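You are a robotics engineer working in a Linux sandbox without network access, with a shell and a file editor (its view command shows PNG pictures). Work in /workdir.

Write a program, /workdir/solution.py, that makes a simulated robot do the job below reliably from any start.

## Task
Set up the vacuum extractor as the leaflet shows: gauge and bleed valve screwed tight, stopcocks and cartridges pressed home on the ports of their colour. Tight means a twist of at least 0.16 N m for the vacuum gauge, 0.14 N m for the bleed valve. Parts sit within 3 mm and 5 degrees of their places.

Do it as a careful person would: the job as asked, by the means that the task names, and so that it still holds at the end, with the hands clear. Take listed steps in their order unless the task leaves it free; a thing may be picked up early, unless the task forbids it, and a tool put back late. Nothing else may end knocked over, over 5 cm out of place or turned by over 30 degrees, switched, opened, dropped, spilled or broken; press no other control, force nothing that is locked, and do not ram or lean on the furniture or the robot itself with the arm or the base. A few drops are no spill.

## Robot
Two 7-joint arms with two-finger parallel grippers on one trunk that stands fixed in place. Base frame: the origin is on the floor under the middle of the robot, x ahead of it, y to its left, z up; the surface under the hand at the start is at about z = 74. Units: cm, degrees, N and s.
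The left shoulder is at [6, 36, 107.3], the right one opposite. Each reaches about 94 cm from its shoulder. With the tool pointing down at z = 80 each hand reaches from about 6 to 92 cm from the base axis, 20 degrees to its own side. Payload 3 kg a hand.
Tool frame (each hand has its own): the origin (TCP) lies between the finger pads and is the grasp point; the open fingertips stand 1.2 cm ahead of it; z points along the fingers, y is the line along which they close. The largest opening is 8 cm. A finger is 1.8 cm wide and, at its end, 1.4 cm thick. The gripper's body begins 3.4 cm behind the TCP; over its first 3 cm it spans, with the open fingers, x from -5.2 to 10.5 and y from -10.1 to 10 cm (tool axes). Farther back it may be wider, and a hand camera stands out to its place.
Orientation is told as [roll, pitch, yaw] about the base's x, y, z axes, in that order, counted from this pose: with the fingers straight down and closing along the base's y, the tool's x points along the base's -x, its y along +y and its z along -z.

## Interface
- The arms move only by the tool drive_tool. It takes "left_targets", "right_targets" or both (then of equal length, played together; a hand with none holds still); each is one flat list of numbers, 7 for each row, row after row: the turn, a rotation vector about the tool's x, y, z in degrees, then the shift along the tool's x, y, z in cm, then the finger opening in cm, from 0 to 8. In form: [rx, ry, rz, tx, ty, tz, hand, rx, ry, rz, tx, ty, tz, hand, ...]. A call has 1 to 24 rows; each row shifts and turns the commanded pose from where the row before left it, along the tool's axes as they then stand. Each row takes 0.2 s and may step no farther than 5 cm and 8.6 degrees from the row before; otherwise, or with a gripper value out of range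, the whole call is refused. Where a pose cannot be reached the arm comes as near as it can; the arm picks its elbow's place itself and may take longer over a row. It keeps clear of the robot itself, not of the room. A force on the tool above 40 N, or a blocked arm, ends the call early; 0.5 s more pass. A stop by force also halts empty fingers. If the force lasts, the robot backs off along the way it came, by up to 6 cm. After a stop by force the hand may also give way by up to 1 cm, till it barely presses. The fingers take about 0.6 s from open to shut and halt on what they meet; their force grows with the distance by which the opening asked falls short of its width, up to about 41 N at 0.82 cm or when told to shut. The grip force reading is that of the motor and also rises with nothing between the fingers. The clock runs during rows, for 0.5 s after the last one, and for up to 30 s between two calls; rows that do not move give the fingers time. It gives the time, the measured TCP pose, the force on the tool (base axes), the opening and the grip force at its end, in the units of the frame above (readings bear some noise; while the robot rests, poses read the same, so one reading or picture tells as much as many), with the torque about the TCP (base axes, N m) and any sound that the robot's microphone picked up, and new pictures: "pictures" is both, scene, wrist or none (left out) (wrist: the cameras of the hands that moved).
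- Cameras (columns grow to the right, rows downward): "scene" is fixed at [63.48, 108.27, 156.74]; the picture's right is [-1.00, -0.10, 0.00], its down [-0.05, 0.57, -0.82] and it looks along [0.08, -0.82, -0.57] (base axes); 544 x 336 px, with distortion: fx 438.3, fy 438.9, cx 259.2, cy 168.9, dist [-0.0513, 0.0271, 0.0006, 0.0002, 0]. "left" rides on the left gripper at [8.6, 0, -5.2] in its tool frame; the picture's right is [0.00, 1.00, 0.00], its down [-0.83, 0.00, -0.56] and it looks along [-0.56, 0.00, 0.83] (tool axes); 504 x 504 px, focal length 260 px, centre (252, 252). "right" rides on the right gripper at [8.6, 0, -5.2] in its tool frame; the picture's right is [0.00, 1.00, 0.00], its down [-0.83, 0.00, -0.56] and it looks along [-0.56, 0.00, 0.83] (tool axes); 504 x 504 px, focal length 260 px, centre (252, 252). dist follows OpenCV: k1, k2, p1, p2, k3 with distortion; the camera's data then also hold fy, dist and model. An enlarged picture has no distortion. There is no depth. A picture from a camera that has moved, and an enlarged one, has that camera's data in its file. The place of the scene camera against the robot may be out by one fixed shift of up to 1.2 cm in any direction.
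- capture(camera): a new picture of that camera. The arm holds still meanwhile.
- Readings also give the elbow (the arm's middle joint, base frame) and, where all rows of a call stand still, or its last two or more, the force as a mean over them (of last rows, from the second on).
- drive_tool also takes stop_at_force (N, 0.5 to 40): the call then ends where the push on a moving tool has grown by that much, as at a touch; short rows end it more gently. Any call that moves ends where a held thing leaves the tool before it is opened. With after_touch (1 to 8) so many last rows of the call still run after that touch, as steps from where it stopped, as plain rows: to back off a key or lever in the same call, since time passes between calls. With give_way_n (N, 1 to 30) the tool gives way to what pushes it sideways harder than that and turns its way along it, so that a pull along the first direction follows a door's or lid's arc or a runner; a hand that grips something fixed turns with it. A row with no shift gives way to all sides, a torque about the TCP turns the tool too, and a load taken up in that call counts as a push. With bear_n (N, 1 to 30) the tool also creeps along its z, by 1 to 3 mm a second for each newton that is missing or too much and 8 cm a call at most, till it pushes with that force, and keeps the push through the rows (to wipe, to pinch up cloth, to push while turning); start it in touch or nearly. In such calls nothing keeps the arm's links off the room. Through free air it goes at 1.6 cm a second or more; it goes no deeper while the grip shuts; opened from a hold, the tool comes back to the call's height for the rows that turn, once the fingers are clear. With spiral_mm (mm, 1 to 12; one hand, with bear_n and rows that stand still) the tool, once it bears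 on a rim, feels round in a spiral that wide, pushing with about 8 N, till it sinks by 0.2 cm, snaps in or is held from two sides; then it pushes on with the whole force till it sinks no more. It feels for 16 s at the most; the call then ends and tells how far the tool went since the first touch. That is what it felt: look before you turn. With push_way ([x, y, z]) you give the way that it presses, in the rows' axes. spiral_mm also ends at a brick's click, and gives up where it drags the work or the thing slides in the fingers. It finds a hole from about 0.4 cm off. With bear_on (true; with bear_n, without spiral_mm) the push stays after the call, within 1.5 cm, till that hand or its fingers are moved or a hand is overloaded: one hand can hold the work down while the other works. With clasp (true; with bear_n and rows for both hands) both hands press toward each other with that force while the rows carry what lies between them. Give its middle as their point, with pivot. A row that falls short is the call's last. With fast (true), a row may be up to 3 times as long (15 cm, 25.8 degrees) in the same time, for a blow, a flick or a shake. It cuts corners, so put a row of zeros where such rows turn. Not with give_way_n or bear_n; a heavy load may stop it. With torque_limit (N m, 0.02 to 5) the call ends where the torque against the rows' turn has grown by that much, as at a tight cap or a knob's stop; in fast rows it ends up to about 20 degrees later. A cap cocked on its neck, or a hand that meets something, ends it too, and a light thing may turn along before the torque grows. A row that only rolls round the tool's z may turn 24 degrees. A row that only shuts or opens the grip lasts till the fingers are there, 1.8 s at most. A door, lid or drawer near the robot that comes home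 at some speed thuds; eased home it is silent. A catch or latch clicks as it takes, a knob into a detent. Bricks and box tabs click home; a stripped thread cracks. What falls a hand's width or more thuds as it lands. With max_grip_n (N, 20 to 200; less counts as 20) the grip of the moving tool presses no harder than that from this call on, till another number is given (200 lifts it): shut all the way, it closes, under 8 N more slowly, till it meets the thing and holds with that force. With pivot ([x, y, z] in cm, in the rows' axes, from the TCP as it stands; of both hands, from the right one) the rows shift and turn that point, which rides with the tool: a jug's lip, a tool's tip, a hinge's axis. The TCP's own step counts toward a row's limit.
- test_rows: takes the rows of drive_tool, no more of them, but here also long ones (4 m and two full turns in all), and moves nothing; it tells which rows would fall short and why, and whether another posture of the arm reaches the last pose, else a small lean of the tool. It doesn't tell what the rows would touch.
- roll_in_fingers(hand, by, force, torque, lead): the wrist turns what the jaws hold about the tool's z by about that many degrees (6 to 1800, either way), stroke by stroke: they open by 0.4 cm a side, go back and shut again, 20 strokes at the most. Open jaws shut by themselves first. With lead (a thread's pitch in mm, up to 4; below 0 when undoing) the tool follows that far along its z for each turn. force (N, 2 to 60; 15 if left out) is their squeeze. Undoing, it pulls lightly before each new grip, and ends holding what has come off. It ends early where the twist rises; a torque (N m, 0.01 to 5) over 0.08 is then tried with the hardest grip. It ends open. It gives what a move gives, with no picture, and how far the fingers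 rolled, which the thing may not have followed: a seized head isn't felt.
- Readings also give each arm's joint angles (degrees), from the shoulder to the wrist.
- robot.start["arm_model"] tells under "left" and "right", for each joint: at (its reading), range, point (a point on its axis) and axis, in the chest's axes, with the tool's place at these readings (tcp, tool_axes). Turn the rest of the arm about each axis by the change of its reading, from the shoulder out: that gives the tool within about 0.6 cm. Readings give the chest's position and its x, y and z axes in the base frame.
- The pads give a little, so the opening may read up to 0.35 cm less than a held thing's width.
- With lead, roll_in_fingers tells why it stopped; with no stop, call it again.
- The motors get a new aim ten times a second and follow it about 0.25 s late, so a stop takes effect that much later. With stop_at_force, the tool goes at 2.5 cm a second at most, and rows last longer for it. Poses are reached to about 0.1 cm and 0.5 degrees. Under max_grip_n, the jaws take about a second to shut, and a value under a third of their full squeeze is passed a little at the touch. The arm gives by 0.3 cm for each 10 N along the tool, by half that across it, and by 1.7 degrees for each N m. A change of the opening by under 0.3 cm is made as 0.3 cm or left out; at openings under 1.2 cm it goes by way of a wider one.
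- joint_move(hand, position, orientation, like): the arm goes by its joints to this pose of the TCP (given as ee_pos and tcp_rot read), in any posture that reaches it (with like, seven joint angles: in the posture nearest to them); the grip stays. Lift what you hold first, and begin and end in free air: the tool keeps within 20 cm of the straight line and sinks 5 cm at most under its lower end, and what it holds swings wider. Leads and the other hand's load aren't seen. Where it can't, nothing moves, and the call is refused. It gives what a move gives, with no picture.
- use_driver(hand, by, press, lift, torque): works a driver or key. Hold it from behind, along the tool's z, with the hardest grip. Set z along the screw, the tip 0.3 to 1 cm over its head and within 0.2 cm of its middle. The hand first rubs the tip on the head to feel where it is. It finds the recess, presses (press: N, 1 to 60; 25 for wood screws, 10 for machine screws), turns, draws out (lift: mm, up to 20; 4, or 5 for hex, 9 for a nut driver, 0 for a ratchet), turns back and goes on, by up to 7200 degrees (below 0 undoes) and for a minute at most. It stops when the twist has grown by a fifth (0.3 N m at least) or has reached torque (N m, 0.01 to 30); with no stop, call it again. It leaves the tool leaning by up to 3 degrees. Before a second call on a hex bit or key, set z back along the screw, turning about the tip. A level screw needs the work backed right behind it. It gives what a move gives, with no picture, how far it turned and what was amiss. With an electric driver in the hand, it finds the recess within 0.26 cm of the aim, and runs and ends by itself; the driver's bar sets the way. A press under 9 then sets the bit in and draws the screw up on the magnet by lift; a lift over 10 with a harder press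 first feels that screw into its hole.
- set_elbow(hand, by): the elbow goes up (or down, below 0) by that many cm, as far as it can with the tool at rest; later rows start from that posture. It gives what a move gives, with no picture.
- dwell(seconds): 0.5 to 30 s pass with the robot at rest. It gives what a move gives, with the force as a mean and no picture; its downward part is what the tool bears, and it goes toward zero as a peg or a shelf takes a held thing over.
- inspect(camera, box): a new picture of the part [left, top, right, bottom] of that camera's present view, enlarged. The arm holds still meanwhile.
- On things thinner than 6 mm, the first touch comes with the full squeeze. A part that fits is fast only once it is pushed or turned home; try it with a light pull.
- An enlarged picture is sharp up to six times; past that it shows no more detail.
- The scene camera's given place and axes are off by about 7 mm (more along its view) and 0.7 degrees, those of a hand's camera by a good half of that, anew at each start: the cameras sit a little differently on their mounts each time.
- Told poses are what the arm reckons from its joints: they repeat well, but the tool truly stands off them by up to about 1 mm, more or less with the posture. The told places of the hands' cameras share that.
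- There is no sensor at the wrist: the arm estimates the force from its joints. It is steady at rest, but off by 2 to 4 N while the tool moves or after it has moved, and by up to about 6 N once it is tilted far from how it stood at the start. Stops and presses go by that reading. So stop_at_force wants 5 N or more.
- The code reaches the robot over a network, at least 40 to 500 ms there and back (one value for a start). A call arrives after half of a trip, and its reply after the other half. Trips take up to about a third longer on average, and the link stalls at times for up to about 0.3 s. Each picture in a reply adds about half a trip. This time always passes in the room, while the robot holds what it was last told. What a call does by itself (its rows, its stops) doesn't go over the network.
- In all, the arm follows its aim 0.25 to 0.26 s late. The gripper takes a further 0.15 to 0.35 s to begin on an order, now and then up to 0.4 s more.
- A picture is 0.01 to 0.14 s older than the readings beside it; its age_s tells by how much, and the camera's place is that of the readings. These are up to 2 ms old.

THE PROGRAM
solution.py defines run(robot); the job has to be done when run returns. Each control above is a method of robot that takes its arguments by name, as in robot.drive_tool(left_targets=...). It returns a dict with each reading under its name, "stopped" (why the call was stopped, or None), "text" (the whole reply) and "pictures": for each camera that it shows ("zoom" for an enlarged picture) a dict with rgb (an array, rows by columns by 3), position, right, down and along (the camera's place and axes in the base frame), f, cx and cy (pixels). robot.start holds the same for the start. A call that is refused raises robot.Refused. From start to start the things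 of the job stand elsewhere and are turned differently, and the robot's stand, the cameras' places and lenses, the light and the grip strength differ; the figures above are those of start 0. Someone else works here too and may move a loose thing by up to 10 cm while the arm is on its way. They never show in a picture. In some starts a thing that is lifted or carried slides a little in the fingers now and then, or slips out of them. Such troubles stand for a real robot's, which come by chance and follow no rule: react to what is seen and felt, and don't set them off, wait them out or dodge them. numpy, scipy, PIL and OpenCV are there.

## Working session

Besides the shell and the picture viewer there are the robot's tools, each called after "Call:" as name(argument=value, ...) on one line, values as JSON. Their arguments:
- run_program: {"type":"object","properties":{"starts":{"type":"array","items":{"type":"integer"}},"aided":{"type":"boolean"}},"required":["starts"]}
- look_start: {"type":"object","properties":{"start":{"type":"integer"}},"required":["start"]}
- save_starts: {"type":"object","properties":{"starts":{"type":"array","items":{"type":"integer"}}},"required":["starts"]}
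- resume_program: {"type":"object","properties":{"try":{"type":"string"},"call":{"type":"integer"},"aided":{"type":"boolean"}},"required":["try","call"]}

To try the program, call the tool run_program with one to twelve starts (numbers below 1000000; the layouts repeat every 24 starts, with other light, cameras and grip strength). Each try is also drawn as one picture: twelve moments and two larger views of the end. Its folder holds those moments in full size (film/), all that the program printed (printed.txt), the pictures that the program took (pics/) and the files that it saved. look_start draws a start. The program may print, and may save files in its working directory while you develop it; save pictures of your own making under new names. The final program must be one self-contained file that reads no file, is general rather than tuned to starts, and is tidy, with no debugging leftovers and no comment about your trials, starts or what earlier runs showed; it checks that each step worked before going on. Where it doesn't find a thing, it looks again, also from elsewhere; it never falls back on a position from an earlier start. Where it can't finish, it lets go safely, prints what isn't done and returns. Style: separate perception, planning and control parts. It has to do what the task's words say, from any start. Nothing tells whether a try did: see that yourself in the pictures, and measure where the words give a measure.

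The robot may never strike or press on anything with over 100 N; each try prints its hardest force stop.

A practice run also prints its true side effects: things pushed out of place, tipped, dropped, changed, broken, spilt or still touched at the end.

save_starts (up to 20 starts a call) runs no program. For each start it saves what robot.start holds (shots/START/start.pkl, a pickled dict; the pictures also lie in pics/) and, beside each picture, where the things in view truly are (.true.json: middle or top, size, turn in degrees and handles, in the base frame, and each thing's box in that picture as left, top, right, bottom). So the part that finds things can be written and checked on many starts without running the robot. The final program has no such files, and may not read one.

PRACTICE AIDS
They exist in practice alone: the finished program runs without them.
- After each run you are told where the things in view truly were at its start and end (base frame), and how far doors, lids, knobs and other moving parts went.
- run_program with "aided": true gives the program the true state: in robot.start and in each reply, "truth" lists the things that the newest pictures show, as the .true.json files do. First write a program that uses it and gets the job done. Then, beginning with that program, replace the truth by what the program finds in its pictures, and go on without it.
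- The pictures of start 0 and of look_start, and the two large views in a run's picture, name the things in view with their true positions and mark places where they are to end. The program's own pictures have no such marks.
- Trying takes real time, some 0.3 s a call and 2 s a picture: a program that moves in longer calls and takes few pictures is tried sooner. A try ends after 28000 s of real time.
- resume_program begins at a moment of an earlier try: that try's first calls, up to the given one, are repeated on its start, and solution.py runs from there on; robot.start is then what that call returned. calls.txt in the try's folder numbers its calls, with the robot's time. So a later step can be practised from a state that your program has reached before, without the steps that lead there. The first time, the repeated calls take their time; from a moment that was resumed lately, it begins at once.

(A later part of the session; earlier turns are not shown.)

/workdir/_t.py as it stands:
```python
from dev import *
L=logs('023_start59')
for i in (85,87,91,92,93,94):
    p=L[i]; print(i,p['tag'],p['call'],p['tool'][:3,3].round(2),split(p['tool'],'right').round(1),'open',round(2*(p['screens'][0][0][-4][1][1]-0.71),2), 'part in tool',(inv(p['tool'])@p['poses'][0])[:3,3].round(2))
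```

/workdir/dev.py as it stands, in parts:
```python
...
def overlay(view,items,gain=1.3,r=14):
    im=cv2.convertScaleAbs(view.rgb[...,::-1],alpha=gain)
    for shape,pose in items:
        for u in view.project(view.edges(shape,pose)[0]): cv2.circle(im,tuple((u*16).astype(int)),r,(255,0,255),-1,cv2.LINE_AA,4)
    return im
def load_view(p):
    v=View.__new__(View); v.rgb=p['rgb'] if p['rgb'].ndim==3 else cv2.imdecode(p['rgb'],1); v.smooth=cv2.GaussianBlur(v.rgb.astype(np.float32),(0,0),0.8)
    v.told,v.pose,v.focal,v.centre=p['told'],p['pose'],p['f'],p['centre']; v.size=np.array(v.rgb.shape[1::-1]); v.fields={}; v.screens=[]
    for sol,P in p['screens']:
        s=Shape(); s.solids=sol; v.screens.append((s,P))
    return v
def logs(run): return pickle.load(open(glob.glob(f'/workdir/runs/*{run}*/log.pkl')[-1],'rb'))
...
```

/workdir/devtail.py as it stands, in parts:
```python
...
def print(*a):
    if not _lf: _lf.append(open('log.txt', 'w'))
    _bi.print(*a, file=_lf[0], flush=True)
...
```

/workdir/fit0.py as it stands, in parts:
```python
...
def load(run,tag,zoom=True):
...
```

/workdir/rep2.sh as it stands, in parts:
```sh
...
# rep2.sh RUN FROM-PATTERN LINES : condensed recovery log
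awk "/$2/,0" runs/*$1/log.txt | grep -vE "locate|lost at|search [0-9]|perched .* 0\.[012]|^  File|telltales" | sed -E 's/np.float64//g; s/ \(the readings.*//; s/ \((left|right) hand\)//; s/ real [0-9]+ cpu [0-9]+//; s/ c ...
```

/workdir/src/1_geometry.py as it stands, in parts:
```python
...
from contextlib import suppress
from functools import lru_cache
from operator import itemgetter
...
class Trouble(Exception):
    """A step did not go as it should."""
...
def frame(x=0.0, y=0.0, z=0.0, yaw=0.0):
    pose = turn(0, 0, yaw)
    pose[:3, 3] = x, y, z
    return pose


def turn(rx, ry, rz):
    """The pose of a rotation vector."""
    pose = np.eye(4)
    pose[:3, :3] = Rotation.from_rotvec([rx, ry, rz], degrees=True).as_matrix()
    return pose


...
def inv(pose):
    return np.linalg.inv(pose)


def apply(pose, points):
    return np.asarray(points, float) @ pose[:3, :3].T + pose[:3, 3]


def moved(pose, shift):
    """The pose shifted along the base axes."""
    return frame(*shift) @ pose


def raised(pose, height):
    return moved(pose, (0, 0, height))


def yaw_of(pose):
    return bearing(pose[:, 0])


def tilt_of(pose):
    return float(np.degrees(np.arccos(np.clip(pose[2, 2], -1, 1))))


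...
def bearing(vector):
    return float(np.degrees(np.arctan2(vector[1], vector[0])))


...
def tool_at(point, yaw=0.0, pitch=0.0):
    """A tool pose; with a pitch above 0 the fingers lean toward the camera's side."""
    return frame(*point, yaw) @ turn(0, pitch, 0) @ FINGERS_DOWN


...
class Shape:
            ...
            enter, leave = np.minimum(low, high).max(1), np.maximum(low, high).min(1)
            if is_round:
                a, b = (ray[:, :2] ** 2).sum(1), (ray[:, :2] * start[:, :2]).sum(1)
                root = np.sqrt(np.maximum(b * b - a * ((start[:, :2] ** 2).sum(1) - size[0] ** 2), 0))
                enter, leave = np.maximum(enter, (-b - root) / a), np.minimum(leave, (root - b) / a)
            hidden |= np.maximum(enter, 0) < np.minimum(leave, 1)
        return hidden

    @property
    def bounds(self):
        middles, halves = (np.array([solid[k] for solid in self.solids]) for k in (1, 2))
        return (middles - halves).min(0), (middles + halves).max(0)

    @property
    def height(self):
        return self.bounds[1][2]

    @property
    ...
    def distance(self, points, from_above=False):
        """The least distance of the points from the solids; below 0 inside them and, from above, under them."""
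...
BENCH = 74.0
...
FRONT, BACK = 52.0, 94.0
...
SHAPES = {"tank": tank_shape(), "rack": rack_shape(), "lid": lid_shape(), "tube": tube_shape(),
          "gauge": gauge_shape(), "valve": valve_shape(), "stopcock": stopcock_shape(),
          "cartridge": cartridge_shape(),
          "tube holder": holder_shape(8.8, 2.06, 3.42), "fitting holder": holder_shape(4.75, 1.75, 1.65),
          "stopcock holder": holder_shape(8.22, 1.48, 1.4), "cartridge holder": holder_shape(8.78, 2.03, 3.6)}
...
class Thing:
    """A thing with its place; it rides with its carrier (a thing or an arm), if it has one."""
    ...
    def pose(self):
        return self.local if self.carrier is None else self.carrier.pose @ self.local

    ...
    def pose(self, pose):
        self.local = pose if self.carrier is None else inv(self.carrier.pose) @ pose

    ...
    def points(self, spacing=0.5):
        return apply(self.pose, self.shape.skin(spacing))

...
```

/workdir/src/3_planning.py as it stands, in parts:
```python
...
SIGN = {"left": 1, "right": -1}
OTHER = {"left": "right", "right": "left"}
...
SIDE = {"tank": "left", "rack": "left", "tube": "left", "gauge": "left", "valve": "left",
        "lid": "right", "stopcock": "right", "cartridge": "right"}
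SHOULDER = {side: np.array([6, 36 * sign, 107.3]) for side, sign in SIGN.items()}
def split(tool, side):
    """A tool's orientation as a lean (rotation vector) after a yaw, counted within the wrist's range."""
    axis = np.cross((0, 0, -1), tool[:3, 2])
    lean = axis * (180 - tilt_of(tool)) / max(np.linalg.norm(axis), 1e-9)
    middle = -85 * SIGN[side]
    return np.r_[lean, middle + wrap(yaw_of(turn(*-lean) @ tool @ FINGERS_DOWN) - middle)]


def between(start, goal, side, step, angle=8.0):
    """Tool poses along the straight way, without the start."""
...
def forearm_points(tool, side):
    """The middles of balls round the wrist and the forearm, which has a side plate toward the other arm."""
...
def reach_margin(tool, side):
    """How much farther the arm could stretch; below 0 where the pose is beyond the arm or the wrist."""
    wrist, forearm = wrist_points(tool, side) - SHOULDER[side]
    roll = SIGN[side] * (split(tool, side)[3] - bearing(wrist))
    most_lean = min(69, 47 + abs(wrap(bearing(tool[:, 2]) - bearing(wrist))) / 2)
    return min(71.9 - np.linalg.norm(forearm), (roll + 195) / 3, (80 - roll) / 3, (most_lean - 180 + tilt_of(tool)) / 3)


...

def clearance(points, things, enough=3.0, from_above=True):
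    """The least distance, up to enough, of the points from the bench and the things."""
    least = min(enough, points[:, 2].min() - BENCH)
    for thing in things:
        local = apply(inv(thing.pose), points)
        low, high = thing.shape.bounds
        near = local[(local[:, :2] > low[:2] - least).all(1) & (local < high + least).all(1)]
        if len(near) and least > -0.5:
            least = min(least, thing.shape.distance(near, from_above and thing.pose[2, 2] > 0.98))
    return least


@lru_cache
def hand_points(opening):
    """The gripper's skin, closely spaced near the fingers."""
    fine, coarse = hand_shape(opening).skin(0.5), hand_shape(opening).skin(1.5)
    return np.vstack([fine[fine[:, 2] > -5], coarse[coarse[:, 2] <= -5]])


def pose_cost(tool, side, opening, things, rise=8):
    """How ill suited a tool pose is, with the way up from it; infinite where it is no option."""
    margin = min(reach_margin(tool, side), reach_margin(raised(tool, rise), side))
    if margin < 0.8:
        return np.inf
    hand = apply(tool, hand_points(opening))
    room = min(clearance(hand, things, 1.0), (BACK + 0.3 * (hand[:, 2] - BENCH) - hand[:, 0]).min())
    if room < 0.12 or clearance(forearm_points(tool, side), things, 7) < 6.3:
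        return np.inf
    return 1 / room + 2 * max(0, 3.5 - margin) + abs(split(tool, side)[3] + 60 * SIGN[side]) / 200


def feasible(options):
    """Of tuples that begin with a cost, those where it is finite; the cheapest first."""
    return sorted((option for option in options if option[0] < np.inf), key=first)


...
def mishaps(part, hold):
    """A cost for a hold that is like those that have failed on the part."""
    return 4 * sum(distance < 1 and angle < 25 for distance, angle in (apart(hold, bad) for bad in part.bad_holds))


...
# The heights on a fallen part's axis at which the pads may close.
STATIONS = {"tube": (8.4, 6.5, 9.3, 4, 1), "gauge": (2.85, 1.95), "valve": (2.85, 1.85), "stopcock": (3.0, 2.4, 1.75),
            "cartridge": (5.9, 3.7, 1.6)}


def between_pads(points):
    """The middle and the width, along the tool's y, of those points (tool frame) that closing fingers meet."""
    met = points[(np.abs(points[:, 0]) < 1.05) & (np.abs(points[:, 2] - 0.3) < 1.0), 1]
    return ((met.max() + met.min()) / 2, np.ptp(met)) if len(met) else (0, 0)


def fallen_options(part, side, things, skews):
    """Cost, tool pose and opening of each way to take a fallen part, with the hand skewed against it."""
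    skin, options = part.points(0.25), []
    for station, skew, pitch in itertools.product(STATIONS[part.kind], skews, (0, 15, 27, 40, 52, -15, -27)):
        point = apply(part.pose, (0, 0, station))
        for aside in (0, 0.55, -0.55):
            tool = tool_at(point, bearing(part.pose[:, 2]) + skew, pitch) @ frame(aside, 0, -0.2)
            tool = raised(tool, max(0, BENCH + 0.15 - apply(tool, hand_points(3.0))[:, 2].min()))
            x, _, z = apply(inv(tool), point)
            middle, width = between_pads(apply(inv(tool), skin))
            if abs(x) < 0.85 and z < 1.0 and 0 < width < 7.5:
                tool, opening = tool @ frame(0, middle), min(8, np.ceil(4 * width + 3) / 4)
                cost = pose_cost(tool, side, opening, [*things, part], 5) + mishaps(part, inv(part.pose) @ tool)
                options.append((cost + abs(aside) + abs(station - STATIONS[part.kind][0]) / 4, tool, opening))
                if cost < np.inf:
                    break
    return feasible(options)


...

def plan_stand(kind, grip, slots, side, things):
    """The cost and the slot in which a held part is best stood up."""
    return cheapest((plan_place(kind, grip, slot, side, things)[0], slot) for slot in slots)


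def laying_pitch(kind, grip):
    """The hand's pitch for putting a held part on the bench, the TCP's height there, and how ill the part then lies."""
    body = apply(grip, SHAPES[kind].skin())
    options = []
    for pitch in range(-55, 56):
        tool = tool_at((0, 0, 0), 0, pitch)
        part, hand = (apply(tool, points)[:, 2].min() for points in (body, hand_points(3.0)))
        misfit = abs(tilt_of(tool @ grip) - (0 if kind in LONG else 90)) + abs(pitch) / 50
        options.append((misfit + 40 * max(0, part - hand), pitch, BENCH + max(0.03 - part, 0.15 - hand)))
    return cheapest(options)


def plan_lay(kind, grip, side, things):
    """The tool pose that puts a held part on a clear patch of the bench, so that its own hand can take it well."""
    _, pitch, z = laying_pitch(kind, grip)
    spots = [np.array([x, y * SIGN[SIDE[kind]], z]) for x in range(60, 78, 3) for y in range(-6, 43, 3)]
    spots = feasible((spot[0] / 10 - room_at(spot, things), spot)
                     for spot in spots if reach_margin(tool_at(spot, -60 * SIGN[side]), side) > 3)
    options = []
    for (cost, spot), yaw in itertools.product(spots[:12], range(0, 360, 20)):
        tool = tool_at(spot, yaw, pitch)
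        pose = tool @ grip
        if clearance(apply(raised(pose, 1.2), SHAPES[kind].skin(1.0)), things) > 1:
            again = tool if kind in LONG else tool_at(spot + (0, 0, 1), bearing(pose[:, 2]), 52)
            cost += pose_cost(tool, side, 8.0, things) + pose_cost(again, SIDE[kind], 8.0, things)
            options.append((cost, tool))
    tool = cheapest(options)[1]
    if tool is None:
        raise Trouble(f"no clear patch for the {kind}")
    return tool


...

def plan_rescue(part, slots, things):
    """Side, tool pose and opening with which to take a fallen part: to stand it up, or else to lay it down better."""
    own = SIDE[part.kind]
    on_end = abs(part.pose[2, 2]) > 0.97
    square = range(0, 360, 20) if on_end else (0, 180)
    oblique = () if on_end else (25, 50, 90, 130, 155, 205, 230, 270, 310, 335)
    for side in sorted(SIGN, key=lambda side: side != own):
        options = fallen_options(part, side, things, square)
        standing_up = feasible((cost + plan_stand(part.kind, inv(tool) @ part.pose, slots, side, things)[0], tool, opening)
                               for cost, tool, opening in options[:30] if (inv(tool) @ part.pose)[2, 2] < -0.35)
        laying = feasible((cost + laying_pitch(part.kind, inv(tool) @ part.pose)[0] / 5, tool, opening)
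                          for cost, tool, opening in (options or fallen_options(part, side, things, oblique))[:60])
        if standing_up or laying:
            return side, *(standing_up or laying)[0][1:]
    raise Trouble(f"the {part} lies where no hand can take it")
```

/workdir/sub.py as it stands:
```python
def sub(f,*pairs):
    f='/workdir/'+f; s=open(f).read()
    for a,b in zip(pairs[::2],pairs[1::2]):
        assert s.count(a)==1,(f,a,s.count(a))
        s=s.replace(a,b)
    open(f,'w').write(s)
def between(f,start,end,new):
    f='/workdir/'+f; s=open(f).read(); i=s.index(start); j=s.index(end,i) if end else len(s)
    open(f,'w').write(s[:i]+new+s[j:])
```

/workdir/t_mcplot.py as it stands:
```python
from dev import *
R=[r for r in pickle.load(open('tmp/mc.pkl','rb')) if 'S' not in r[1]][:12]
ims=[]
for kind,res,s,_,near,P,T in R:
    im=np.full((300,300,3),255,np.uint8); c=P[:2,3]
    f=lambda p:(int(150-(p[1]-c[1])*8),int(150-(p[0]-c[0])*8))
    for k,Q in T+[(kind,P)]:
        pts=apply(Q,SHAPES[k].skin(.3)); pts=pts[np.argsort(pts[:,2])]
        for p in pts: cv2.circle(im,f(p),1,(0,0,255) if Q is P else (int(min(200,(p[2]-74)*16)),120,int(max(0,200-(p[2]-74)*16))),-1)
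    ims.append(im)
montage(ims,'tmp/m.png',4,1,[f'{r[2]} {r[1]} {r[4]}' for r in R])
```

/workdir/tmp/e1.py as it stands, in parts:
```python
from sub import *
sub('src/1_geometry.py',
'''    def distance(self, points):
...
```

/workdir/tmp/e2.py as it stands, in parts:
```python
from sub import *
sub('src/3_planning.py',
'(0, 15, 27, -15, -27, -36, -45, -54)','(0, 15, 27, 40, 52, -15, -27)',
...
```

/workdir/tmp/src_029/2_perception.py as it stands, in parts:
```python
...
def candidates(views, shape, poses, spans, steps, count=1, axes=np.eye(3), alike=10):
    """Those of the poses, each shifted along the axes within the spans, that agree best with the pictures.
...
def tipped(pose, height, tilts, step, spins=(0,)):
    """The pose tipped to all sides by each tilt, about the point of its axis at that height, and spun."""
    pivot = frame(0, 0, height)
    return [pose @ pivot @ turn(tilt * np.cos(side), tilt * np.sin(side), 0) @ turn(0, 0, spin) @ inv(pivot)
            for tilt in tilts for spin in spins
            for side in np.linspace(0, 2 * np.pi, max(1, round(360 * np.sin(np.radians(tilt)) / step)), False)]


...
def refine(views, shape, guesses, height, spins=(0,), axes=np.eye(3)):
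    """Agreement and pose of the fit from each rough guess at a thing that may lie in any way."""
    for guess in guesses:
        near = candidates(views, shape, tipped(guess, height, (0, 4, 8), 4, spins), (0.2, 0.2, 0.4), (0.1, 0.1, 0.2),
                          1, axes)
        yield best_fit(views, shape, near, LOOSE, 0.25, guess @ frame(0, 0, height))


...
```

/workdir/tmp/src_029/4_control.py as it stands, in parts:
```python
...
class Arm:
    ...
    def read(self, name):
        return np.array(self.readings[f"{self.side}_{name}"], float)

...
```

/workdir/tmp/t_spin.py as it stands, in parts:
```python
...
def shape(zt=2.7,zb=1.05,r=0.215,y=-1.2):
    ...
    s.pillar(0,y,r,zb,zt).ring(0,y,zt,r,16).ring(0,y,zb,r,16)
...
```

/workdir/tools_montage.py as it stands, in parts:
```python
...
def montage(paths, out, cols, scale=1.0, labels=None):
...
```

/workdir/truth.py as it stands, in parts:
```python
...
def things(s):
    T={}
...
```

View /workdir/tmp/m.png

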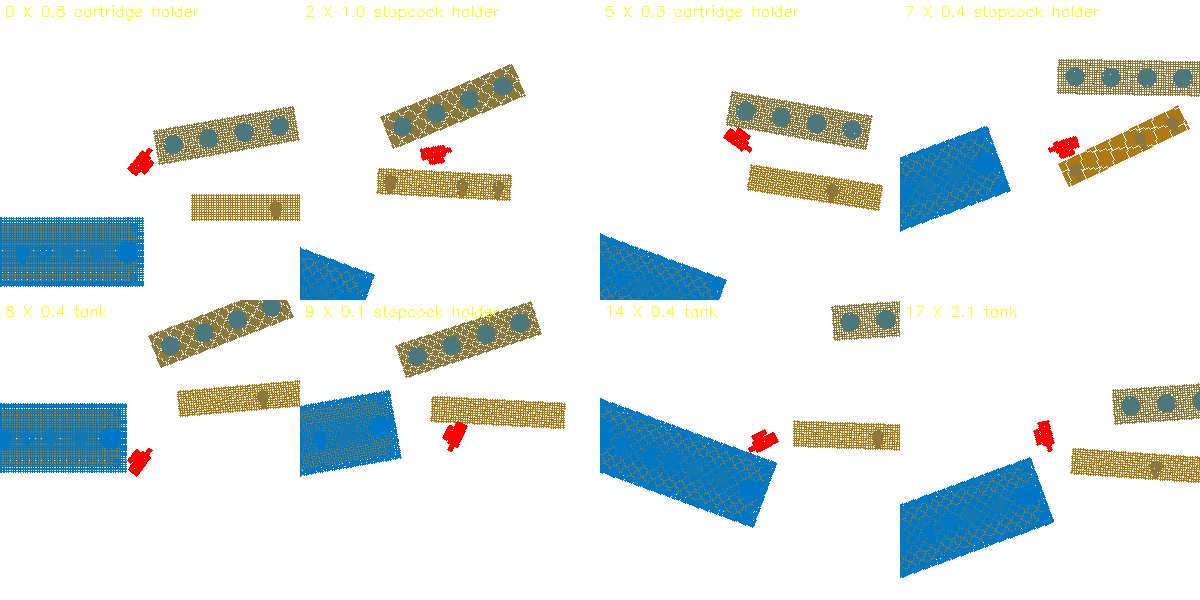

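```bash
cd /workdir && cat > tmp/e3.py <<'EOF'
from sub import *
between('src/3_planning.py','def fallen_options(','def plan_stand(','''def fallen_options(part, side, things, skews, shifts=(0,)):
    """Cost, tool pose and opening of each way to take a fallen part, with the hand skewed against it.

    Where the hand is also shifted along its closing line, one finger sweeps the part toward the other.
    """
    skin, stations, options = part.points(0.25), STATIONS[part.kind], []
    for station, skew, pitch, aside in itertools.product(stations, skews, PITCHES, (0, 0.55, -0.55)):
        point = apply(part.pose, (0, 0, station))
        tool = tool_at(point, bearing(part.pose[:, 2]) + skew, pitch) @ frame(aside, 0, -0.2)
        tool = raised(tool, max(0, BENCH + 0.15 - apply(tool, hand_points(3.0))[:, 2].min()))
        x, _, z = apply(inv(tool), point)
        middle, width = between_pads(apply(inv(tool), skin), 0.15)
        for shift in shifts if abs(x) < 0.85 and z < 1.0 and width > 0 else ():
            shifted, opening = tool @ frame(0, middle + shift), np.ceil(4 * width + 8 * abs(shift) + 2.4) / 4
            if opening <= 8:
                cost = pose_cost(shifted, side, opening, [*things, part], 5) + mishaps(part, inv(part.pose) @ shifted)
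                options.append((cost + abs(aside) + abs(shift) + abs(station - stations[0]) / 4, shifted, opening))
    return feasible(options)


def settled_grips(part):
    """The ways (tool frame) in which a part just picked off the bench may have settled between the pads."""
    square = turn(0, 0, -((bearing(part.local[:, 2]) + 90) % 180 - 90)) @ part.local
    grips = [part.local, turn(0, -25, 0) @ square, turn(0, 25, 0) @ square]
    grips += [square @ turn(0, 0, spin) for spin in (range(-30, 31, 15) if part.shape.lever else (0,))]
    return [frame(0, -between_pads(apply(grip, part.shape.skin(0.25)), 0)[0]) @ grip for grip in grips]


''')
between('src/3_planning.py','def between_pads(','def fallen_options(','''def between_pads(points, margin):
    """The middle and the width, along the tool's y, of those points (tool frame) that closing fingers meet."""
    met = points[(np.abs(points[:, [0, 2]] - (0, 0.3)) < 0.9 + margin).all(1), 1]
    return ((met.max() + met.min()) / 2, np.ptp(met)) if len(met) else (0, 0)


''')
between('src/3_planning.py','def plan_rescue(',None,'''def plan_rescue(part, slots, things):
    """Side, tool pose and opening with which to take a fallen part: to stand it up, or else to lay it down better."""
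    own = SIDE[part.kind]
    around = range(0, 360, 12)
    square = around if abs(part.pose[2, 2]) > 0.97 else (0, 180)
    searches = ((square, (0,)), (around, (0,)), (around, (-2.8, -1.8, -0.8, 0.8, 1.8, 2.8)))
    for (skews, shifts), side in itertools.product(searches, (own, OTHER[own])):
        standing_up, laying = [], []
        for cost, tool, opening in fallen_options(part, side, things, skews, shifts)[:80]:
            grip = inv(tool) @ part.pose
            # The camera has to see the part from the side, not along its axis.
            if skews is square and grip[2, 2] < -0.35 and grip[0, 2] < 0.3 and len(standing_up) < 12:
                standing_up.append((cost + plan_stand(part.kind, grip, slots, side, things)[0], tool, opening))
            laying.append((cost + laying_pitch(part.kind, grip)[0] / 5 + 10 * abs(grip[1, 2]), tool, opening))
        if options := feasible(standing_up) or feasible(laying):
            return side, *options[0][1:]
    raise Trouble(f"the {part} lies where no hand can take it")
''')
sub('src/3_planning.py','''            "cartridge": (5.9, 3.7, 1.6)}
''','''            "cartridge": (5.9, 3.7, 1.6)}
# The hand's pitches at the bench; beyond them its body meets the bench before the fingers.
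PITCHES = (0, 15, 27, 40, 52, -15, -27)
''','bearing(pose[:, 2]), 52)','bearing(pose[:, 2]), max(PITCHES))',
'"stopcock": (3.0, 2.4, 1.75),\n            "cartridge"','\n            "stopcock": (3.0, 2.4, 1.75, 1.1), "cartridge"')
EOF
python -c "exec(open('tmp/e3.py').read())"; sed -i 's/ *$//' src/3_planning.py; time OMP_NUM_THREADS=1 timeout 570 python t_mc.py stopcock 1 20
```

```text
stopcock [('LS52', 78), ('S52', 12), ('X', 3), ('LLS52', 2), ('S-27', 1)]
    X 0 (81.8 -11.2 dir 141 tilt 90) 0.8 cartridge holder
    X 5 (81.1 -12.0 dir 54 tilt 90) 0.3 cartridge holder
    X 17 (76.2 -7.5 dir 13 tilt 90) 2.1 tank
real	8m56.493s
user	17m19.830s
sys	0m0.228s
```

```bash
cd /workdir && cat > tmp/t_x.py <<'EOF'
from dev import *
import collections,cProfile,pstats
R=[r for r in pickle.load(open('tmp/mc.pkl','rb')) if 'S' not in r[1]]
G=globals()
import dev
def why(tool, side, opening, things, rise=8):
    margin = min(reach_margin(tool, side), reach_margin(raised(tool, rise), side))
    if margin < 0.8: C['reach']+=1; return np.inf
    hand = apply(tool, hand_points(opening))
    room = min(clearance(hand, things, 1.0), (BACK + 0.3 * (hand[:, 2] - BENCH) - hand[:, 0]).min())
    f=clearance(forearm_points(tool, side), things, 7)
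    L.append((round(room,2),round(f,1),split(tool,side).round(0).tolist(),opening))
    C['room' if room<.12 else 'forearm' if f<6.3 else 'ok']+=1; return np.inf
old=dev.pose_cost; dev.pose_cost=why
for kind,res,s,_,near,P,T in R:
    C=collections.Counter(); L=[]
    p=Thing(kind,P); things=[Thing(k,Q) for k,Q in T]
    fallen_options(p,'right',things,range(0,360,12),(0,-1.8,1.8)); print(s,C); print(sorted(L,key=lambda l:-min(l[0]-.12,(l[1]-6.3)/3))[:5])
dev.pose_cost=old
r=[r for r in pickle.load(open('tmp/mc.pkl','rb')) if 'LS' in r[1]][0]
p=Thing(r[0],r[5]); things=[Thing(k,Q) for k,Q in r[6]]
pr=cProfile.Profile(); pr.enable(); s,t,o=plan_rescue(p,[],things); plan_lay(p.kind,inv(t)@p.pose,s,things); fallen_options(p,'right',things,range(0,360,12)); pr.disable(); pstats.Stats(pr).sort_stats('cumtime').print_stats(16)
EOF
OMP_NUM_THREADS=1 python -c "exec(open('tmp/t_x.py').read())" | cut -c1-260 | grep -v "^$" | sed 's/np.float64//g'
```

```text
0 Counter({'reach': 3223, 'room': 1805, 'forearm': 12})
[((0.15), (5.4), [0.0, 0.0, 0.0, 153.0], (6.5)), ((0.15), (5.3), [0.0, 0.0, 0.0, 165.0], (7.0)), ((0.15), (5.3), [0.0, 0.0, 0.0, 165.0], (6.75)), ((0.12), np.fl
5 Counter({'reach': 3812, 'room': 1101, 'forearm': 127})
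[((0.15), (5.5), [-8.0, -13.0, -0.0, 150.0], (8.0)), ((0.08), (5.5), [-5.0, -14.0, -0.0, 162.0], (7.25)), ((0.15), (5.5), [-8.0, -13.0, -0.0, 150.0], (7.75)), (
17 Counter({'reach': 3000, 'room': 2034, 'forearm': 6})
[((0.0), (5.4), [0.0, 0.0, 0.0, 181.0], (6.5)), ((-0.21), (5.4), [0.0, 0.0, 0.0, 169.0], (6.75)), ((-0.21), 7, [27.0, 3.0, 0.0, 97.0], (8.0)), ((-0.09), (5.3), 
         8768734 function calls (8767816 primitive calls) in 16.383 seconds
   Ordered by: cumulative time
   List reduced from 148 to 16 due to restriction <16>
   ncalls  tottime  percall  cumtime  percall filename:lineno(function)
     4016    0.059    0.000   13.591    0.003 solution:985(pose_cost)
        4    0.130    0.033   13.260    3.315 solution:1167(fallen_options)
     3264    2.536    0.001   11.133    0.003 solution:966(clearance)
        1    0.001    0.001    7.547    7.547 solution:1237(plan_rescue)
   457293    4.253    0.000    4.253    0.000 {method 'reduce' of 'numpy.ufunc' objects}
   140828    0.083    0.000    3.651    0.000 {method 'all' of 'numpy.ndarray' objects}
        1    0.005    0.005    3.050    3.050 solution:1212(plan_lay)
     8134    0.094    0.000    2.334    0.000 solution:950(reach_margin)
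   104822    1.902    0.000    1.937    0.000 solution:58(apply)
     5768    0.514    0.000    1.529    0.000 solution:232(distance)
    82072    0.082    0.000    1.305    0.000 solution:54(inv)
     8445    0.086    0.000    1.100    0.000 solution:934(wrist_points)
     2190    0.176    0.000    1.088    0.000 solution:245(skin)
```

```bash
cd /workdir && cat > tmp/e4.py <<'EOF'
from sub import *
sub('src/1_geometry.py','from functools import lru_cache','from functools import cached_property, lru_cache',
'    @property\n    def bounds(self):','    @cached_property\n    def bounds(self):',
'    @property\n    def corners(self):','    @cached_property\n    def corners(self):')
between('src/3_planning.py','def clearance(','@lru_cache','''def clearance(points, things, enough=3.0, from_above=True):
    """The least distance, up to enough, of the points from the bench and the things."""
    least = min(enough, points[:, 2].min() - BENCH)
    columns = np.ascontiguousarray(points.T)
    for thing in things:
        pose = thing.pose
        corners = apply(pose, thing.shape.corners)
        (x0, y0, _), (x1, y1, z1), (x, y, z) = corners.min(0) - least, corners.max(0) + least, columns
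        near = points[(x > x0) & (x < x1) & (y > y0) & (y < y1) & (z < z1)]
        if len(near) and least > -0.5:
            least = min(least, thing.shape.distance(apply(inv(pose), near), from_above and pose[2, 2] > 0.98))
    return least


''')
sub('src/3_planning.py','''    if room < 0.12 or clearance(forearm_points(tool, side), things, 7) < 6.3:
        return np.inf
    return 1 / room + 2 * max(0, 3.5 - margin) + abs(split(tool, side)[3] + 60 * SIGN[side]) / 200
''','''    if room < 0.12 or (cramp := 6.8 - clearance(forearm_points(tool, side), things, 6.8)) > 1.6:
        return np.inf
    return 1 / room + 6 * cramp + 2 * max(0, 3.5 - margin) + abs(split(tool, side)[3] + 60 * SIGN[side]) / 200
''','for pitch in range(-55, 56):','for pitch in range(-28, 55, 2):')
EOF
python -c "exec(open('tmp/e4.py').read())"; time OMP_NUM_THREADS=1 timeout 570 python t_mc.py gauge,valve 1 20
```

```text
gauge [('LS52', 15), ('LS40', 4), ('S15', 3), ('S52', 2)]
valve [('LS52', 19), ('S27', 2), ('LS40', 2), ('S40', 1)]
real	1m26.213s
user	2m49.942s
sys	0m0.148s
```

```bash
cd /workdir && sed -i 's/for pitch in range(-28, 55, 2):/for pitch in range(-54, 55, 2):/' src/3_planning.py; time OMP_NUM_THREADS=1 timeout 570 python t_mc.py tube,cartridge 1 20; python t_mcplot.py
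```

```text
tube [('LS40', 70), ('X', 12), ('S40', 5), ('LLS40', 3), ('LS27', 2), ('S-27', 2), ('S27', 1), ('LS52', 1)]
    X 1 (92.3 30.3 dir -96 tilt 90) 0.2 tube holder
    X 2 (87.3 31.9 dir -81 tilt 90) 1.4 tube holder
    X 6 (92.6 28.0 dir 113 tilt 90) 0.5 tube holder
    X 13 (88.7 22.8 dir -123 tilt 90) 3.0 tube holder
    X 13 (89.5 12.6 dir 166 tilt 90) 0.7 tank
    X 14 (89.9 35.6 dir -71 tilt 90) 1.0 tube holder
    X 14 (90.1 22.0 dir 75 tilt 90) 0.6 tube holder
    X 15 (92.2 35.2 dir -110 tilt 90) 1.5 tube holder
    X 19 (75.2 24.4 dir 88 tilt 90) 1.0 fitting holder
    X 22 (88.5 28.6 dir 72 tilt 90) 1.6 tube holder
    X 22 (89.7 34.3 dir -97 tilt 90) 1.8 tube holder
    X 23 (91.2 35.3 dir -101 tilt 90) 1.6 tube holder
cartridge [('LS40', 43), ('LS52', 26), ('X', 22), ('S40', 2), ('S-27', 2), ('LLS52', 1)]
    X 0 (85.7 -18.6 dir 33 tilt 87) 0.4 cartridge holder
    X 2 (84.3 -11.6 dir 19 tilt 87) 0.1 cartridge holder
    X 5 (89.2 -5.4 dir 160 tilt 87) 4.0 cartridge holder
    X 5 (88.7 -26.9 dir 59 tilt 87) 3.1 cartridge holder
    X 8 (86.9 -20.9 dir 100 tilt 87) 1.6 cartridge holder
    X 8 (89.0 -20.7 dir 96 tilt 87) 3.7 cartridge holder
    X 9 (76.4 -14.3 dir -71 tilt 87) 0.3 cartridge holder
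    X 9 (78.9 -6.3 dir 68 tilt 87) 1.2 cartridge holder
    X 9 (84.7 -7.8 dir -96 tilt 87) 0.4 cartridge holder
    X 11 (91.8 -31.3 dir 105 tilt 87) 3.7 cartridge holder
    X 11 (92.1 -21.0 dir 113 tilt 87) 1.0 cartridge holder
    X 12 (88.2 -16.5 dir -77 tilt 87) 2.9 cartridge holder
    X 14 (86.5 -18.9 dir -59 tilt 87) 3.8 cartridge holder
    X 15 (86.8 -5.1 dir 167 tilt 87) 6.4 cartridge holder
    X 16 (93.0 -20.8 dir 101 tilt 87) 3.0 cartridge holder
    X 17 (89.8 -26.0 dir 131 tilt 87) 0.1 cartridge holder
    X 17 (88.3 -19.8 dir 94 tilt 87) 3.6 cartridge holder
    X 18 (83.4 -7.3 dir 55 tilt 87) 5.3 cartridge holder
    X 19 (86.0 -13.4 dir -50 tilt 87) 1.8 cartridge holder
    X 21 (85.2 -9.7 dir 73 tilt 87) 0.4 cartridge holder
real	8m46.589s
user	17m7.329s
sys	0m0.244s
```

```bash
cd /workdir && grep -n "def plan_rescue" -A22 src/3_planning.py && ls -la tmp/m.png
```

```text
362:def plan_rescue(part, slots, things):
363-    """Side, tool pose and opening with which to take a fallen part: to stand it up, or else to lay it down better."""
364-    own = SIDE[part.kind]
365-    around = range(0, 360, 12)
366-    square = around if abs(part.pose[2, 2]) > 0.97 else (0, 180)
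367-    searches = ((square, (0,)), (around, (0,)), (around, (-2.8, -1.8, -0.8, 0.8, 1.8, 2.8)))
368-    for (skews, shifts), side in itertools.product(searches, (own, OTHER[own])):
369-        standing_up, laying = [], []
370-        for cost, tool, opening in fallen_options(part, side, things, skews, shifts)[:80]:
371-            grip = inv(tool) @ part.pose
372-            # The camera has to see the part from the side, not along its axis.
373-            if skews is square and grip[2, 2] < -0.35 and grip[0, 2] < 0.3 and len(standing_up) < 12:
374-                standing_up.append((cost + plan_stand(part.kind, grip, slots, side, things)[0], tool, opening))
375-            laying.append((cost + laying_pitch(part.kind, grip)[0] / 5 + 10 * abs(grip[1, 2]), tool, opening))
376-        if options := feasible(standing_up) or feasible(laying):
377-            return side, *options[0][1:]
378-    raise Trouble(f"the {part} lies where no hand can take it")
-rw-r--r-- 1 agent agent 135120 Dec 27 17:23 tmp/m.png
```

View /workdir/tmp/m.png

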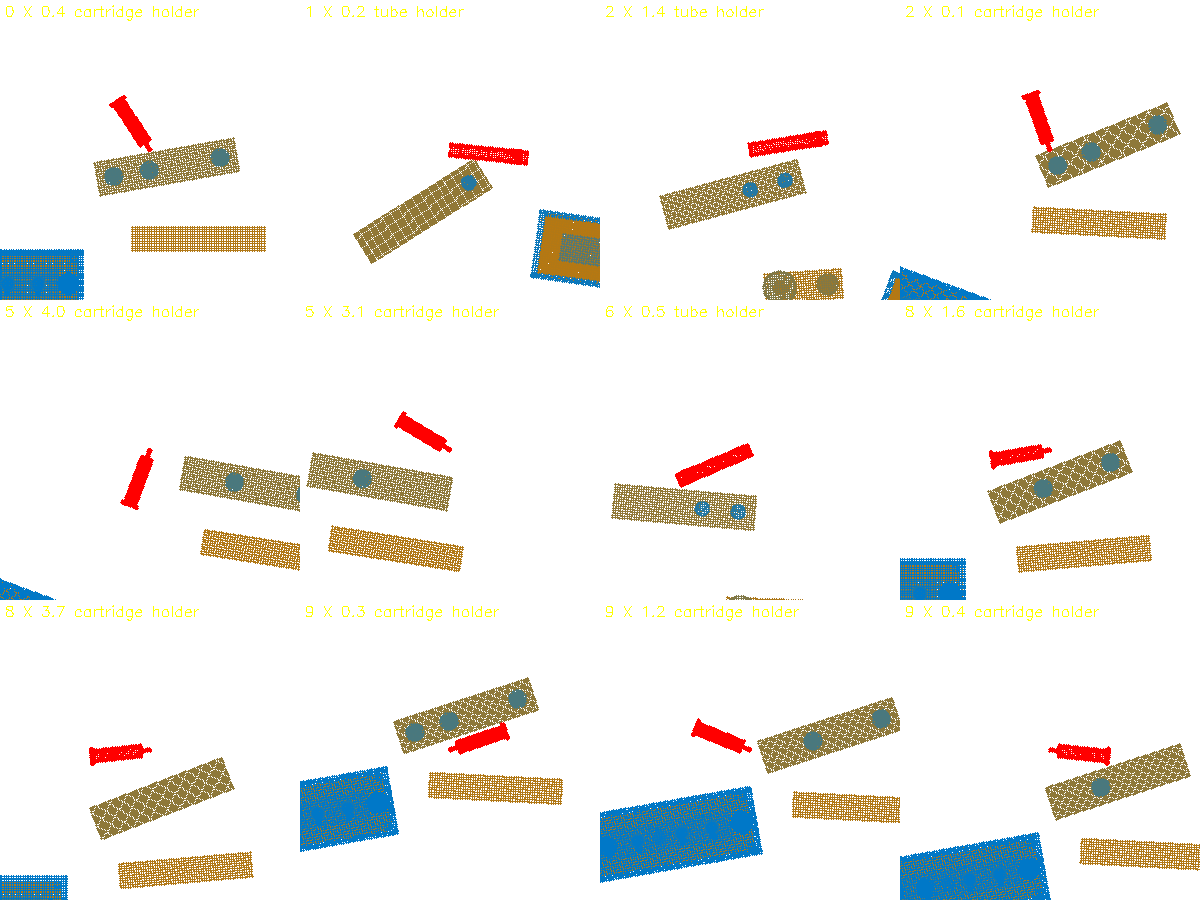

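```bash
cd /workdir && cat > tmp/e5.py <<'EOF'
from sub import *
between('src/3_planning.py','def fallen_options(','def settled_grips(','''def fallen_options(part, side, things, attitudes, shifts):
    """Cost, tool pose and opening of each way to take a fallen part, with the hand in one of the attitudes.

    Where the hand is shifted along its closing line, one finger sweeps the part toward the other.
    """
    skin, stations, options = part.points(0.25), STATIONS[part.kind], []
    for station, attitude, aside in itertools.product(stations, attitudes, (0, 0.55, -0.55)):
        point = apply(part.pose, (0, 0, station))
        tool = off_bench(moved(attitude, point) @ frame(aside, 0, -0.2), 2.0)
        middle, width = between_pads(apply(inv(tool), skin), 0.15)
        for shift in shifts if width > 0 and reach_margin(tool, side) > -2 else ():
            opening = np.ceil(4 * width + 8 * abs(shift) + 2.4) / 4
            shifted = off_bench(tool @ frame(0, middle + shift), min(opening, 8))
            x, _, z = apply(inv(shifted), point)
            if opening <= 8 and abs(x) < 0.85 and z < 1.0:
                cost = pose_cost(shifted, side, opening, [*things, part], 5) + mishaps(part, inv(part.pose) @ shifted)
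                options.append((cost + abs(aside) + abs(shift) + abs(station - stations[0]) / 4, shifted, opening))
    return feasible(options)


def off_bench(tool, opening):
    """The tool pose, raised if need be until the hand clears the bench."""
    return raised(tool, max(0, BENCH + 0.15 - tool[2, 3] - (hand_points(opening) @ tool[2, :3]).min()))


''')
between('src/3_planning.py','def plan_rescue(',None,'''def rescue_searches(part):
    """Side, attitudes and shifts with which to try for a fallen part: the plain ways first, then the awkward ones."""
    sides = sorted(SIGN, key=lambda side: side != SIDE[part.kind])
    around = range(0, 360, 12)
    square = around if abs(part.pose[2, 2]) > 0.97 else bearing(part.pose[:, 2]) + np.array([0, 180])
    for side in sides:
        yield side, [tool_at((0, 0, 0), yaw, pitch) for yaw in square for pitch in PITCHES], (0,)
    for shifts, side in itertools.product(((0,), (-2.8, -1.8, -0.8, 0.8, 1.8, 2.8)), sides):
        outward = bearing(part.pose[:3, 3] - SHOULDER[side])
        leaning = [frame(yaw=outward) @ turn(0, -lean, 0) @ tool_at((0, 0, 0), yaw)
                   for lean in (8, 15, 24) for yaw in around]
        yield side, leaning + [tool_at((0, 0, 0), yaw, pitch) for yaw in around for pitch in PITCHES], shifts


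def plan_rescue(part, slots, things):
    """Side, tool pose and opening with which to take a fallen part: to stand it up, or else to lay it down better."""
    for side, attitudes, shifts in rescue_searches(part):
        standing_up, laying = [], []
        for cost, tool, opening in fallen_options(part, side, things, attitudes, shifts)[:80]:
            grip = inv(tool) @ part.pose
            sideways, askew, along = grip[:3, 2]
            # To guide the part into a slot, the camera has to see it from the side, not along its axis.
            if along < -0.35 and sideways < 0.3 and abs(askew) < 0.15 and len(standing_up) < 12:
                standing_up.append((cost + plan_stand(part.kind, grip, slots, side, things)[0], tool, opening))
            laying.append((cost + laying_pitch(part.kind, grip)[0] / 5 + 10 * abs(askew), tool, opening))
        if options := feasible(standing_up) or feasible(laying):
            return side, *options[0][1:]
    raise Trouble(f"the {part} lies where no hand can take it")
''')
EOF
python -c "exec(open('tmp/e5.py').read())"; cp tmp/mc.pkl tmp/mc_tc.pkl
cat > tmp/t_x.py <<'EOF'
from dev import *
from multiprocessing import Pool
R=[r for r in pickle.load(open('tmp/mc_tc.pkl','rb')) if 'S' not in r[1]]
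def one(r):
    kind,res,s,d,near,P,T=r; t=time.time()
    p=Thing(kind,P); things=[Thing(k,Q) for k,Q in T]
    try: side,tool,o=plan_rescue(p,[],things); out=(split(tool,side).round(0).tolist(),(inv(tool)@P)[:3,2].round(2).tolist(),float(o))
    except Trouble: out='X'
    return '%s %d %s %s %s %.0fs'%(kind,s,d,near,out,time.time()-t)
if __name__=='__main__':
    with Pool(2) as P: print('\n'.join(P.map(one,R,1)))
EOF
cp tmp/t_x.py _t.py; time OMP_NUM_THREADS=1 timeout 570 python _t.py
```

```text
cartridge 0 (85.7 -18.6 dir 33 tilt 87) 0.4 cartridge holder X 5s
tube 1 (92.3 30.3 dir -96 tilt 90) 0.2 tube holder X 9s
tube 2 (87.3 31.9 dir -81 tilt 90) 1.4 tube holder ([-1.0, -15.0, -0.0, -15.0], [-0.4, -0.91, 0.05], 7.75) 6s
cartridge 2 (84.3 -11.6 dir 19 tilt 87) 0.1 cartridge holder X 7s
cartridge 5 (89.2 -5.4 dir 160 tilt 87) 4.0 cartridge holder X 5s
cartridge 5 (88.7 -26.9 dir 59 tilt 87) 3.1 cartridge holder X 5s
tube 6 (92.6 28.0 dir 113 tilt 90) 0.5 tube holder X 7s
cartridge 8 (86.9 -20.9 dir 100 tilt 87) 1.6 cartridge holder X 6s
cartridge 8 (89.0 -20.7 dir 96 tilt 87) 3.7 cartridge holder X 3s
cartridge 9 (76.4 -14.3 dir -71 tilt 87) 0.3 cartridge holder X 12s
cartridge 9 (78.9 -6.3 dir 68 tilt 87) 1.2 cartridge holder X 10s
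cartridge 9 (84.7 -7.8 dir -96 tilt 87) 0.4 cartridge holder X 5s
cartridge 11 (91.8 -31.3 dir 105 tilt 87) 3.7 cartridge holder X 5s
cartridge 11 (92.1 -21.0 dir 113 tilt 87) 1.0 cartridge holder X 3s
cartridge 12 (88.2 -16.5 dir -77 tilt 87) 2.9 cartridge holder X 5s
tube 13 (88.7 22.8 dir -123 tilt 90) 3.0 tube holder X 10s
tube 13 (89.5 12.6 dir 166 tilt 90) 0.7 tank ([-6.0, -23.0, -0.0, -184.0], [-0.9, -0.16, -0.41], 2.5) 4s
tube 14 (89.9 35.6 dir -71 tilt 90) 1.0 tube holder X 8s
tube 14 (90.1 22.0 dir 75 tilt 90) 0.6 tube holder X 8s
cartridge 14 (86.5 -18.9 dir -59 tilt 87) 3.8 cartridge holder X 6s
tube 15 (92.2 35.2 dir -110 tilt 90) 1.5 tube holder X 9s
cartridge 15 (86.8 -5.1 dir 167 tilt 87) 6.4 cartridge holder X 12s
cartridge 16 (93.0 -20.8 dir 101 tilt 87) 3.0 cartridge holder X 4s
cartridge 17 (89.8 -26.0 dir 131 tilt 87) 0.1 cartridge holder ([2.0, -15.0, 0.0, 7.0], [0.53, 0.82, -0.2], 7.0) 7s
cartridge 17 (88.3 -19.8 dir 94 tilt 87) 3.6 cartridge holder ([5.0, -24.0, 0.0, 203.0], [0.34, -0.94, 0.01], 7.25) 1s
cartridge 18 (83.4 -7.3 dir 55 tilt 87) 5.3 cartridge holder X 6s
tube 19 (75.2 24.4 dir 88 tilt 90) 1.0 fitting holder ([-2.0, -15.0, -0.0, 14.0], [-0.29, 0.96, -0.03], 7.75) 5s
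cartridge 19 (86.0 -13.4 dir -50 tilt 87) 1.8 cartridge holder X 6s
cartridge 21 (85.2 -9.7 dir 73 tilt 87) 0.4 cartridge holder X 5s
tube 22 (88.5 28.6 dir 72 tilt 90) 1.6 tube holder X 9s
tube 22 (89.7 34.3 dir -97 tilt 90) 1.8 tube holder X 10s
tube 23 (91.2 35.3 dir -101 tilt 90) 1.6 tube holder X 6s
cartridge 23 (93.7 -17.7 dir -120 tilt 87) 1.1 cartridge holder X 4s
cartridge 23 (92.0 -16.5 dir -91 tilt 87) 0.7 cartridge holder X 3s
real	1m50.591s
user	3m35.864s
sys	0m0.198s
```

```bash
cd /workdir && cat > tmp/t_long.py <<'EOF'
from dev import *
import sys
def search_askew(views, shape, lost, count=12, step=1.2):
    middle = frame(0, 0, shape.height / 2)
    centre = frame(*lost[:2, 3], BENCH + 9)
    poses = [centre @ turn(0, 0, yaw_of(lost) + yaw) @ turn(0, pitch, 0) @ turn(roll, 0, 0) @ inv(middle)
             for yaw in range(-88, 89, 8) for pitch in (0, 10, -10, 20, -20, 32, -32) for roll in ROLLS]
    rough = candidates(views, shape, poses, (14, 14, 8), step, count, alike=25)
    out=[]
    for guess in rough:
        near = candidates(views, shape, tipped(guess, shape.height / 2, (0, 5, 10), 5, (-4, 0, 4)), (1, 1, 1), 0.4)[0]
        out.append(near)
    return rough, list(refine(views, shape, out, shape.height / 2, (0, -2, 2)))
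pl=lambda p,sh:'(%.1f %.1f %.1f yaw %.0f tilt %.0f)'%(*apply(p,(0,0,sh.height/2)),yaw_of(p),tilt_of(p))
ims=[];tags=[]
for run,idx,kind,lost in (('028_start103',(20,23),'lid',frame(68.9,-2.8,87,-78)),('028_start107',(15,18),'rack',frame(70.8,14.9,87,-74)),('028_start102',(22,25),'rack',frame(72,11.1,87,-81))):
    L=logs(run); views=[load_view(L[i]) for i in idx]; sh=SHAPES[kind]; t=time.time()
    ROLLS=(0,20,-20) if kind=='lid' else (0,20,-20,45,-45,75,-75,106,-106)
    rough,fits=search_askew(views,sh,lost)
    print(run,[L[i]['tag'] for i in idx],'%.0fs'%(time.time()-t))
    for r,(m,p) in zip(rough,fits): print('  ',pl(r,sh),'%.2f'%m,pl(p,sh))
    m,p=max(fits,key=first)
    for v in views: ims.append(overlay(v,[(sh,p)],1.1)); tags.append(run)
montage(ims,'tmp/m.png',3,0.8,tags)
EOF
time OMP_NUM_THREADS=1 timeout 570 python -c "exec(open('tmp/t_long.py').read())"
```

```text
028_start103 ['search', 'search'] 62s
   (68.9 -5.2 85.4 yaw -86 tilt 0) 0.67 (68.7 -5.6 85.9 yaw -87 tilt 2)
   (68.9 -5.2 85.4 yaw -86 tilt 28) 0.62 (68.6 -5.5 85.8 yaw -85 tilt 5)
   (68.9 -1.6 85.4 yaw -86 tilt 22) 0.37 (68.6 -1.6 85.8 yaw -87 tilt 5)
   (68.9 -4.0 81.8 yaw -86 tilt 20) 0.34 (68.9 -4.6 83.1 yaw -86 tilt 18)
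   (68.9 -6.4 89.0 yaw -86 tilt 22) 0.43 (68.8 -6.0 87.5 yaw -87 tilt 12)
   (68.9 -8.8 84.2 yaw -86 tilt 10) 0.36 (69.2 -9.2 84.7 yaw -87 tilt 13)
   (67.7 -6.4 89.0 yaw -86 tilt 22) 0.40 (68.4 -6.1 87.6 yaw -89 tilt 8)
   (66.5 6.8 90.2 yaw -78 tilt 20) 0.33 (67.0 7.1 89.1 yaw -83 tilt 18)
   (68.9 -6.4 81.8 yaw -86 tilt 20) 0.30 (69.7 -6.2 81.9 yaw -88 tilt 15)
   (67.7 8.0 86.6 yaw -86 tilt 10) 0.32 (67.7 7.5 87.3 yaw -85 tilt 12)
   (68.9 -5.2 85.4 yaw -78 tilt 32) 0.60 (68.6 -5.7 86.1 yaw -83 tilt 10)
   (68.9 -10.0 87.8 yaw -86 tilt 10) 0.38 (68.9 -9.5 86.5 yaw -87 tilt 8)
028_start107 ['search', 'search'] 85s
   (75.6 17.3 74.6 yaw -42 tilt 104) 0.69 (75.6 18.4 76.5 yaw -34 tilt 91)
   (74.4 18.5 77.0 yaw -42 tilt 106) 0.70 (74.8 18.7 78.2 yaw -40 tilt 91)
   (69.6 13.7 74.6 yaw -34 tilt 104) 0.48 (69.6 13.7 74.3 yaw -34 tilt 100)
   (74.4 18.5 78.2 yaw -34 tilt 104) 0.72 (74.8 18.4 78.1 yaw -39 tilt 92)
   (75.6 18.5 78.2 yaw -34 tilt 77) 0.77 (75.1 19.0 78.3 yaw -36 tilt 85)
   (73.2 11.3 74.6 yaw -34 tilt 104) 0.46 (73.4 11.6 73.7 yaw -32 tilt 101)
   (69.6 13.7 78.2 yaw -34 tilt 104) 0.45 (70.3 12.7 76.5 yaw -34 tilt 100)
   (74.4 18.5 81.8 yaw -34 tilt 77) 0.66 (74.4 18.9 80.7 yaw -33 tilt 82)
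   (73.2 18.5 80.6 yaw -42 tilt 106) 0.71 (74.4 18.1 79.9 yaw -38 tilt 106)
   (73.2 19.7 74.6 yaw -34 tilt 104) 0.67 (74.5 19.3 76.1 yaw -34 tilt 89)
   (73.2 18.5 81.8 yaw -34 tilt 104) 0.52 (73.5 18.7 80.4 yaw -33 tilt 96)
   (72.0 11.3 78.2 yaw -34 tilt 104) 0.44 (72.5 11.0 76.5 yaw -34 tilt 100)
028_start102 ['search', 'search'] 74s
   (84.0 7.5 74.6 yaw -65 tilt 106) 0.71 (83.5 8.7 74.3 yaw -63 tilt 104)
   (82.8 9.9 77.0 yaw -65 tilt 106) 0.72 (82.6 10.1 75.7 yaw -63 tilt 106)
   (82.8 8.7 74.6 yaw -57 tilt 104) 0.52 (83.2 8.1 75.0 yaw -66 tilt 108)
   (81.6 7.5 75.8 yaw -65 tilt 75) 0.43 (81.7 7.1 76.0 yaw -61 tilt 97)
   (81.6 11.1 77.0 yaw -57 tilt 104) 0.54 (82.4 10.0 76.4 yaw -65 tilt 103)
   (80.4 13.5 79.4 yaw -65 tilt 106) 0.62 (80.4 12.6 79.6 yaw -63 tilt 117)
   (76.8 7.5 74.6 yaw -57 tilt 106) 0.53 (77.6 8.9 73.6 yaw -63 tilt 127)
   (80.4 8.7 79.4 yaw -65 tilt 75) 0.50 (80.5 9.1 78.6 yaw -61 tilt 92)
   (78.0 5.1 74.6 yaw -65 tilt 105) 0.54 (79.1 6.0 74.4 yaw -62 tilt 127)
   (80.4 9.9 74.6 yaw -57 tilt 106) 0.39 (80.3 9.6 72.7 yaw -62 tilt 111)
   (82.8 8.7 80.6 yaw -65 tilt 104) 0.54 (82.3 8.5 80.8 yaw -62 tilt 112)
   (74.4 7.5 79.4 yaw -65 tilt 77) 0.45 (74.4 6.9 77.9 yaw -64 tilt 82)
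real	3m42.640s
user	4m24.499s
sys	0m4.108s
```

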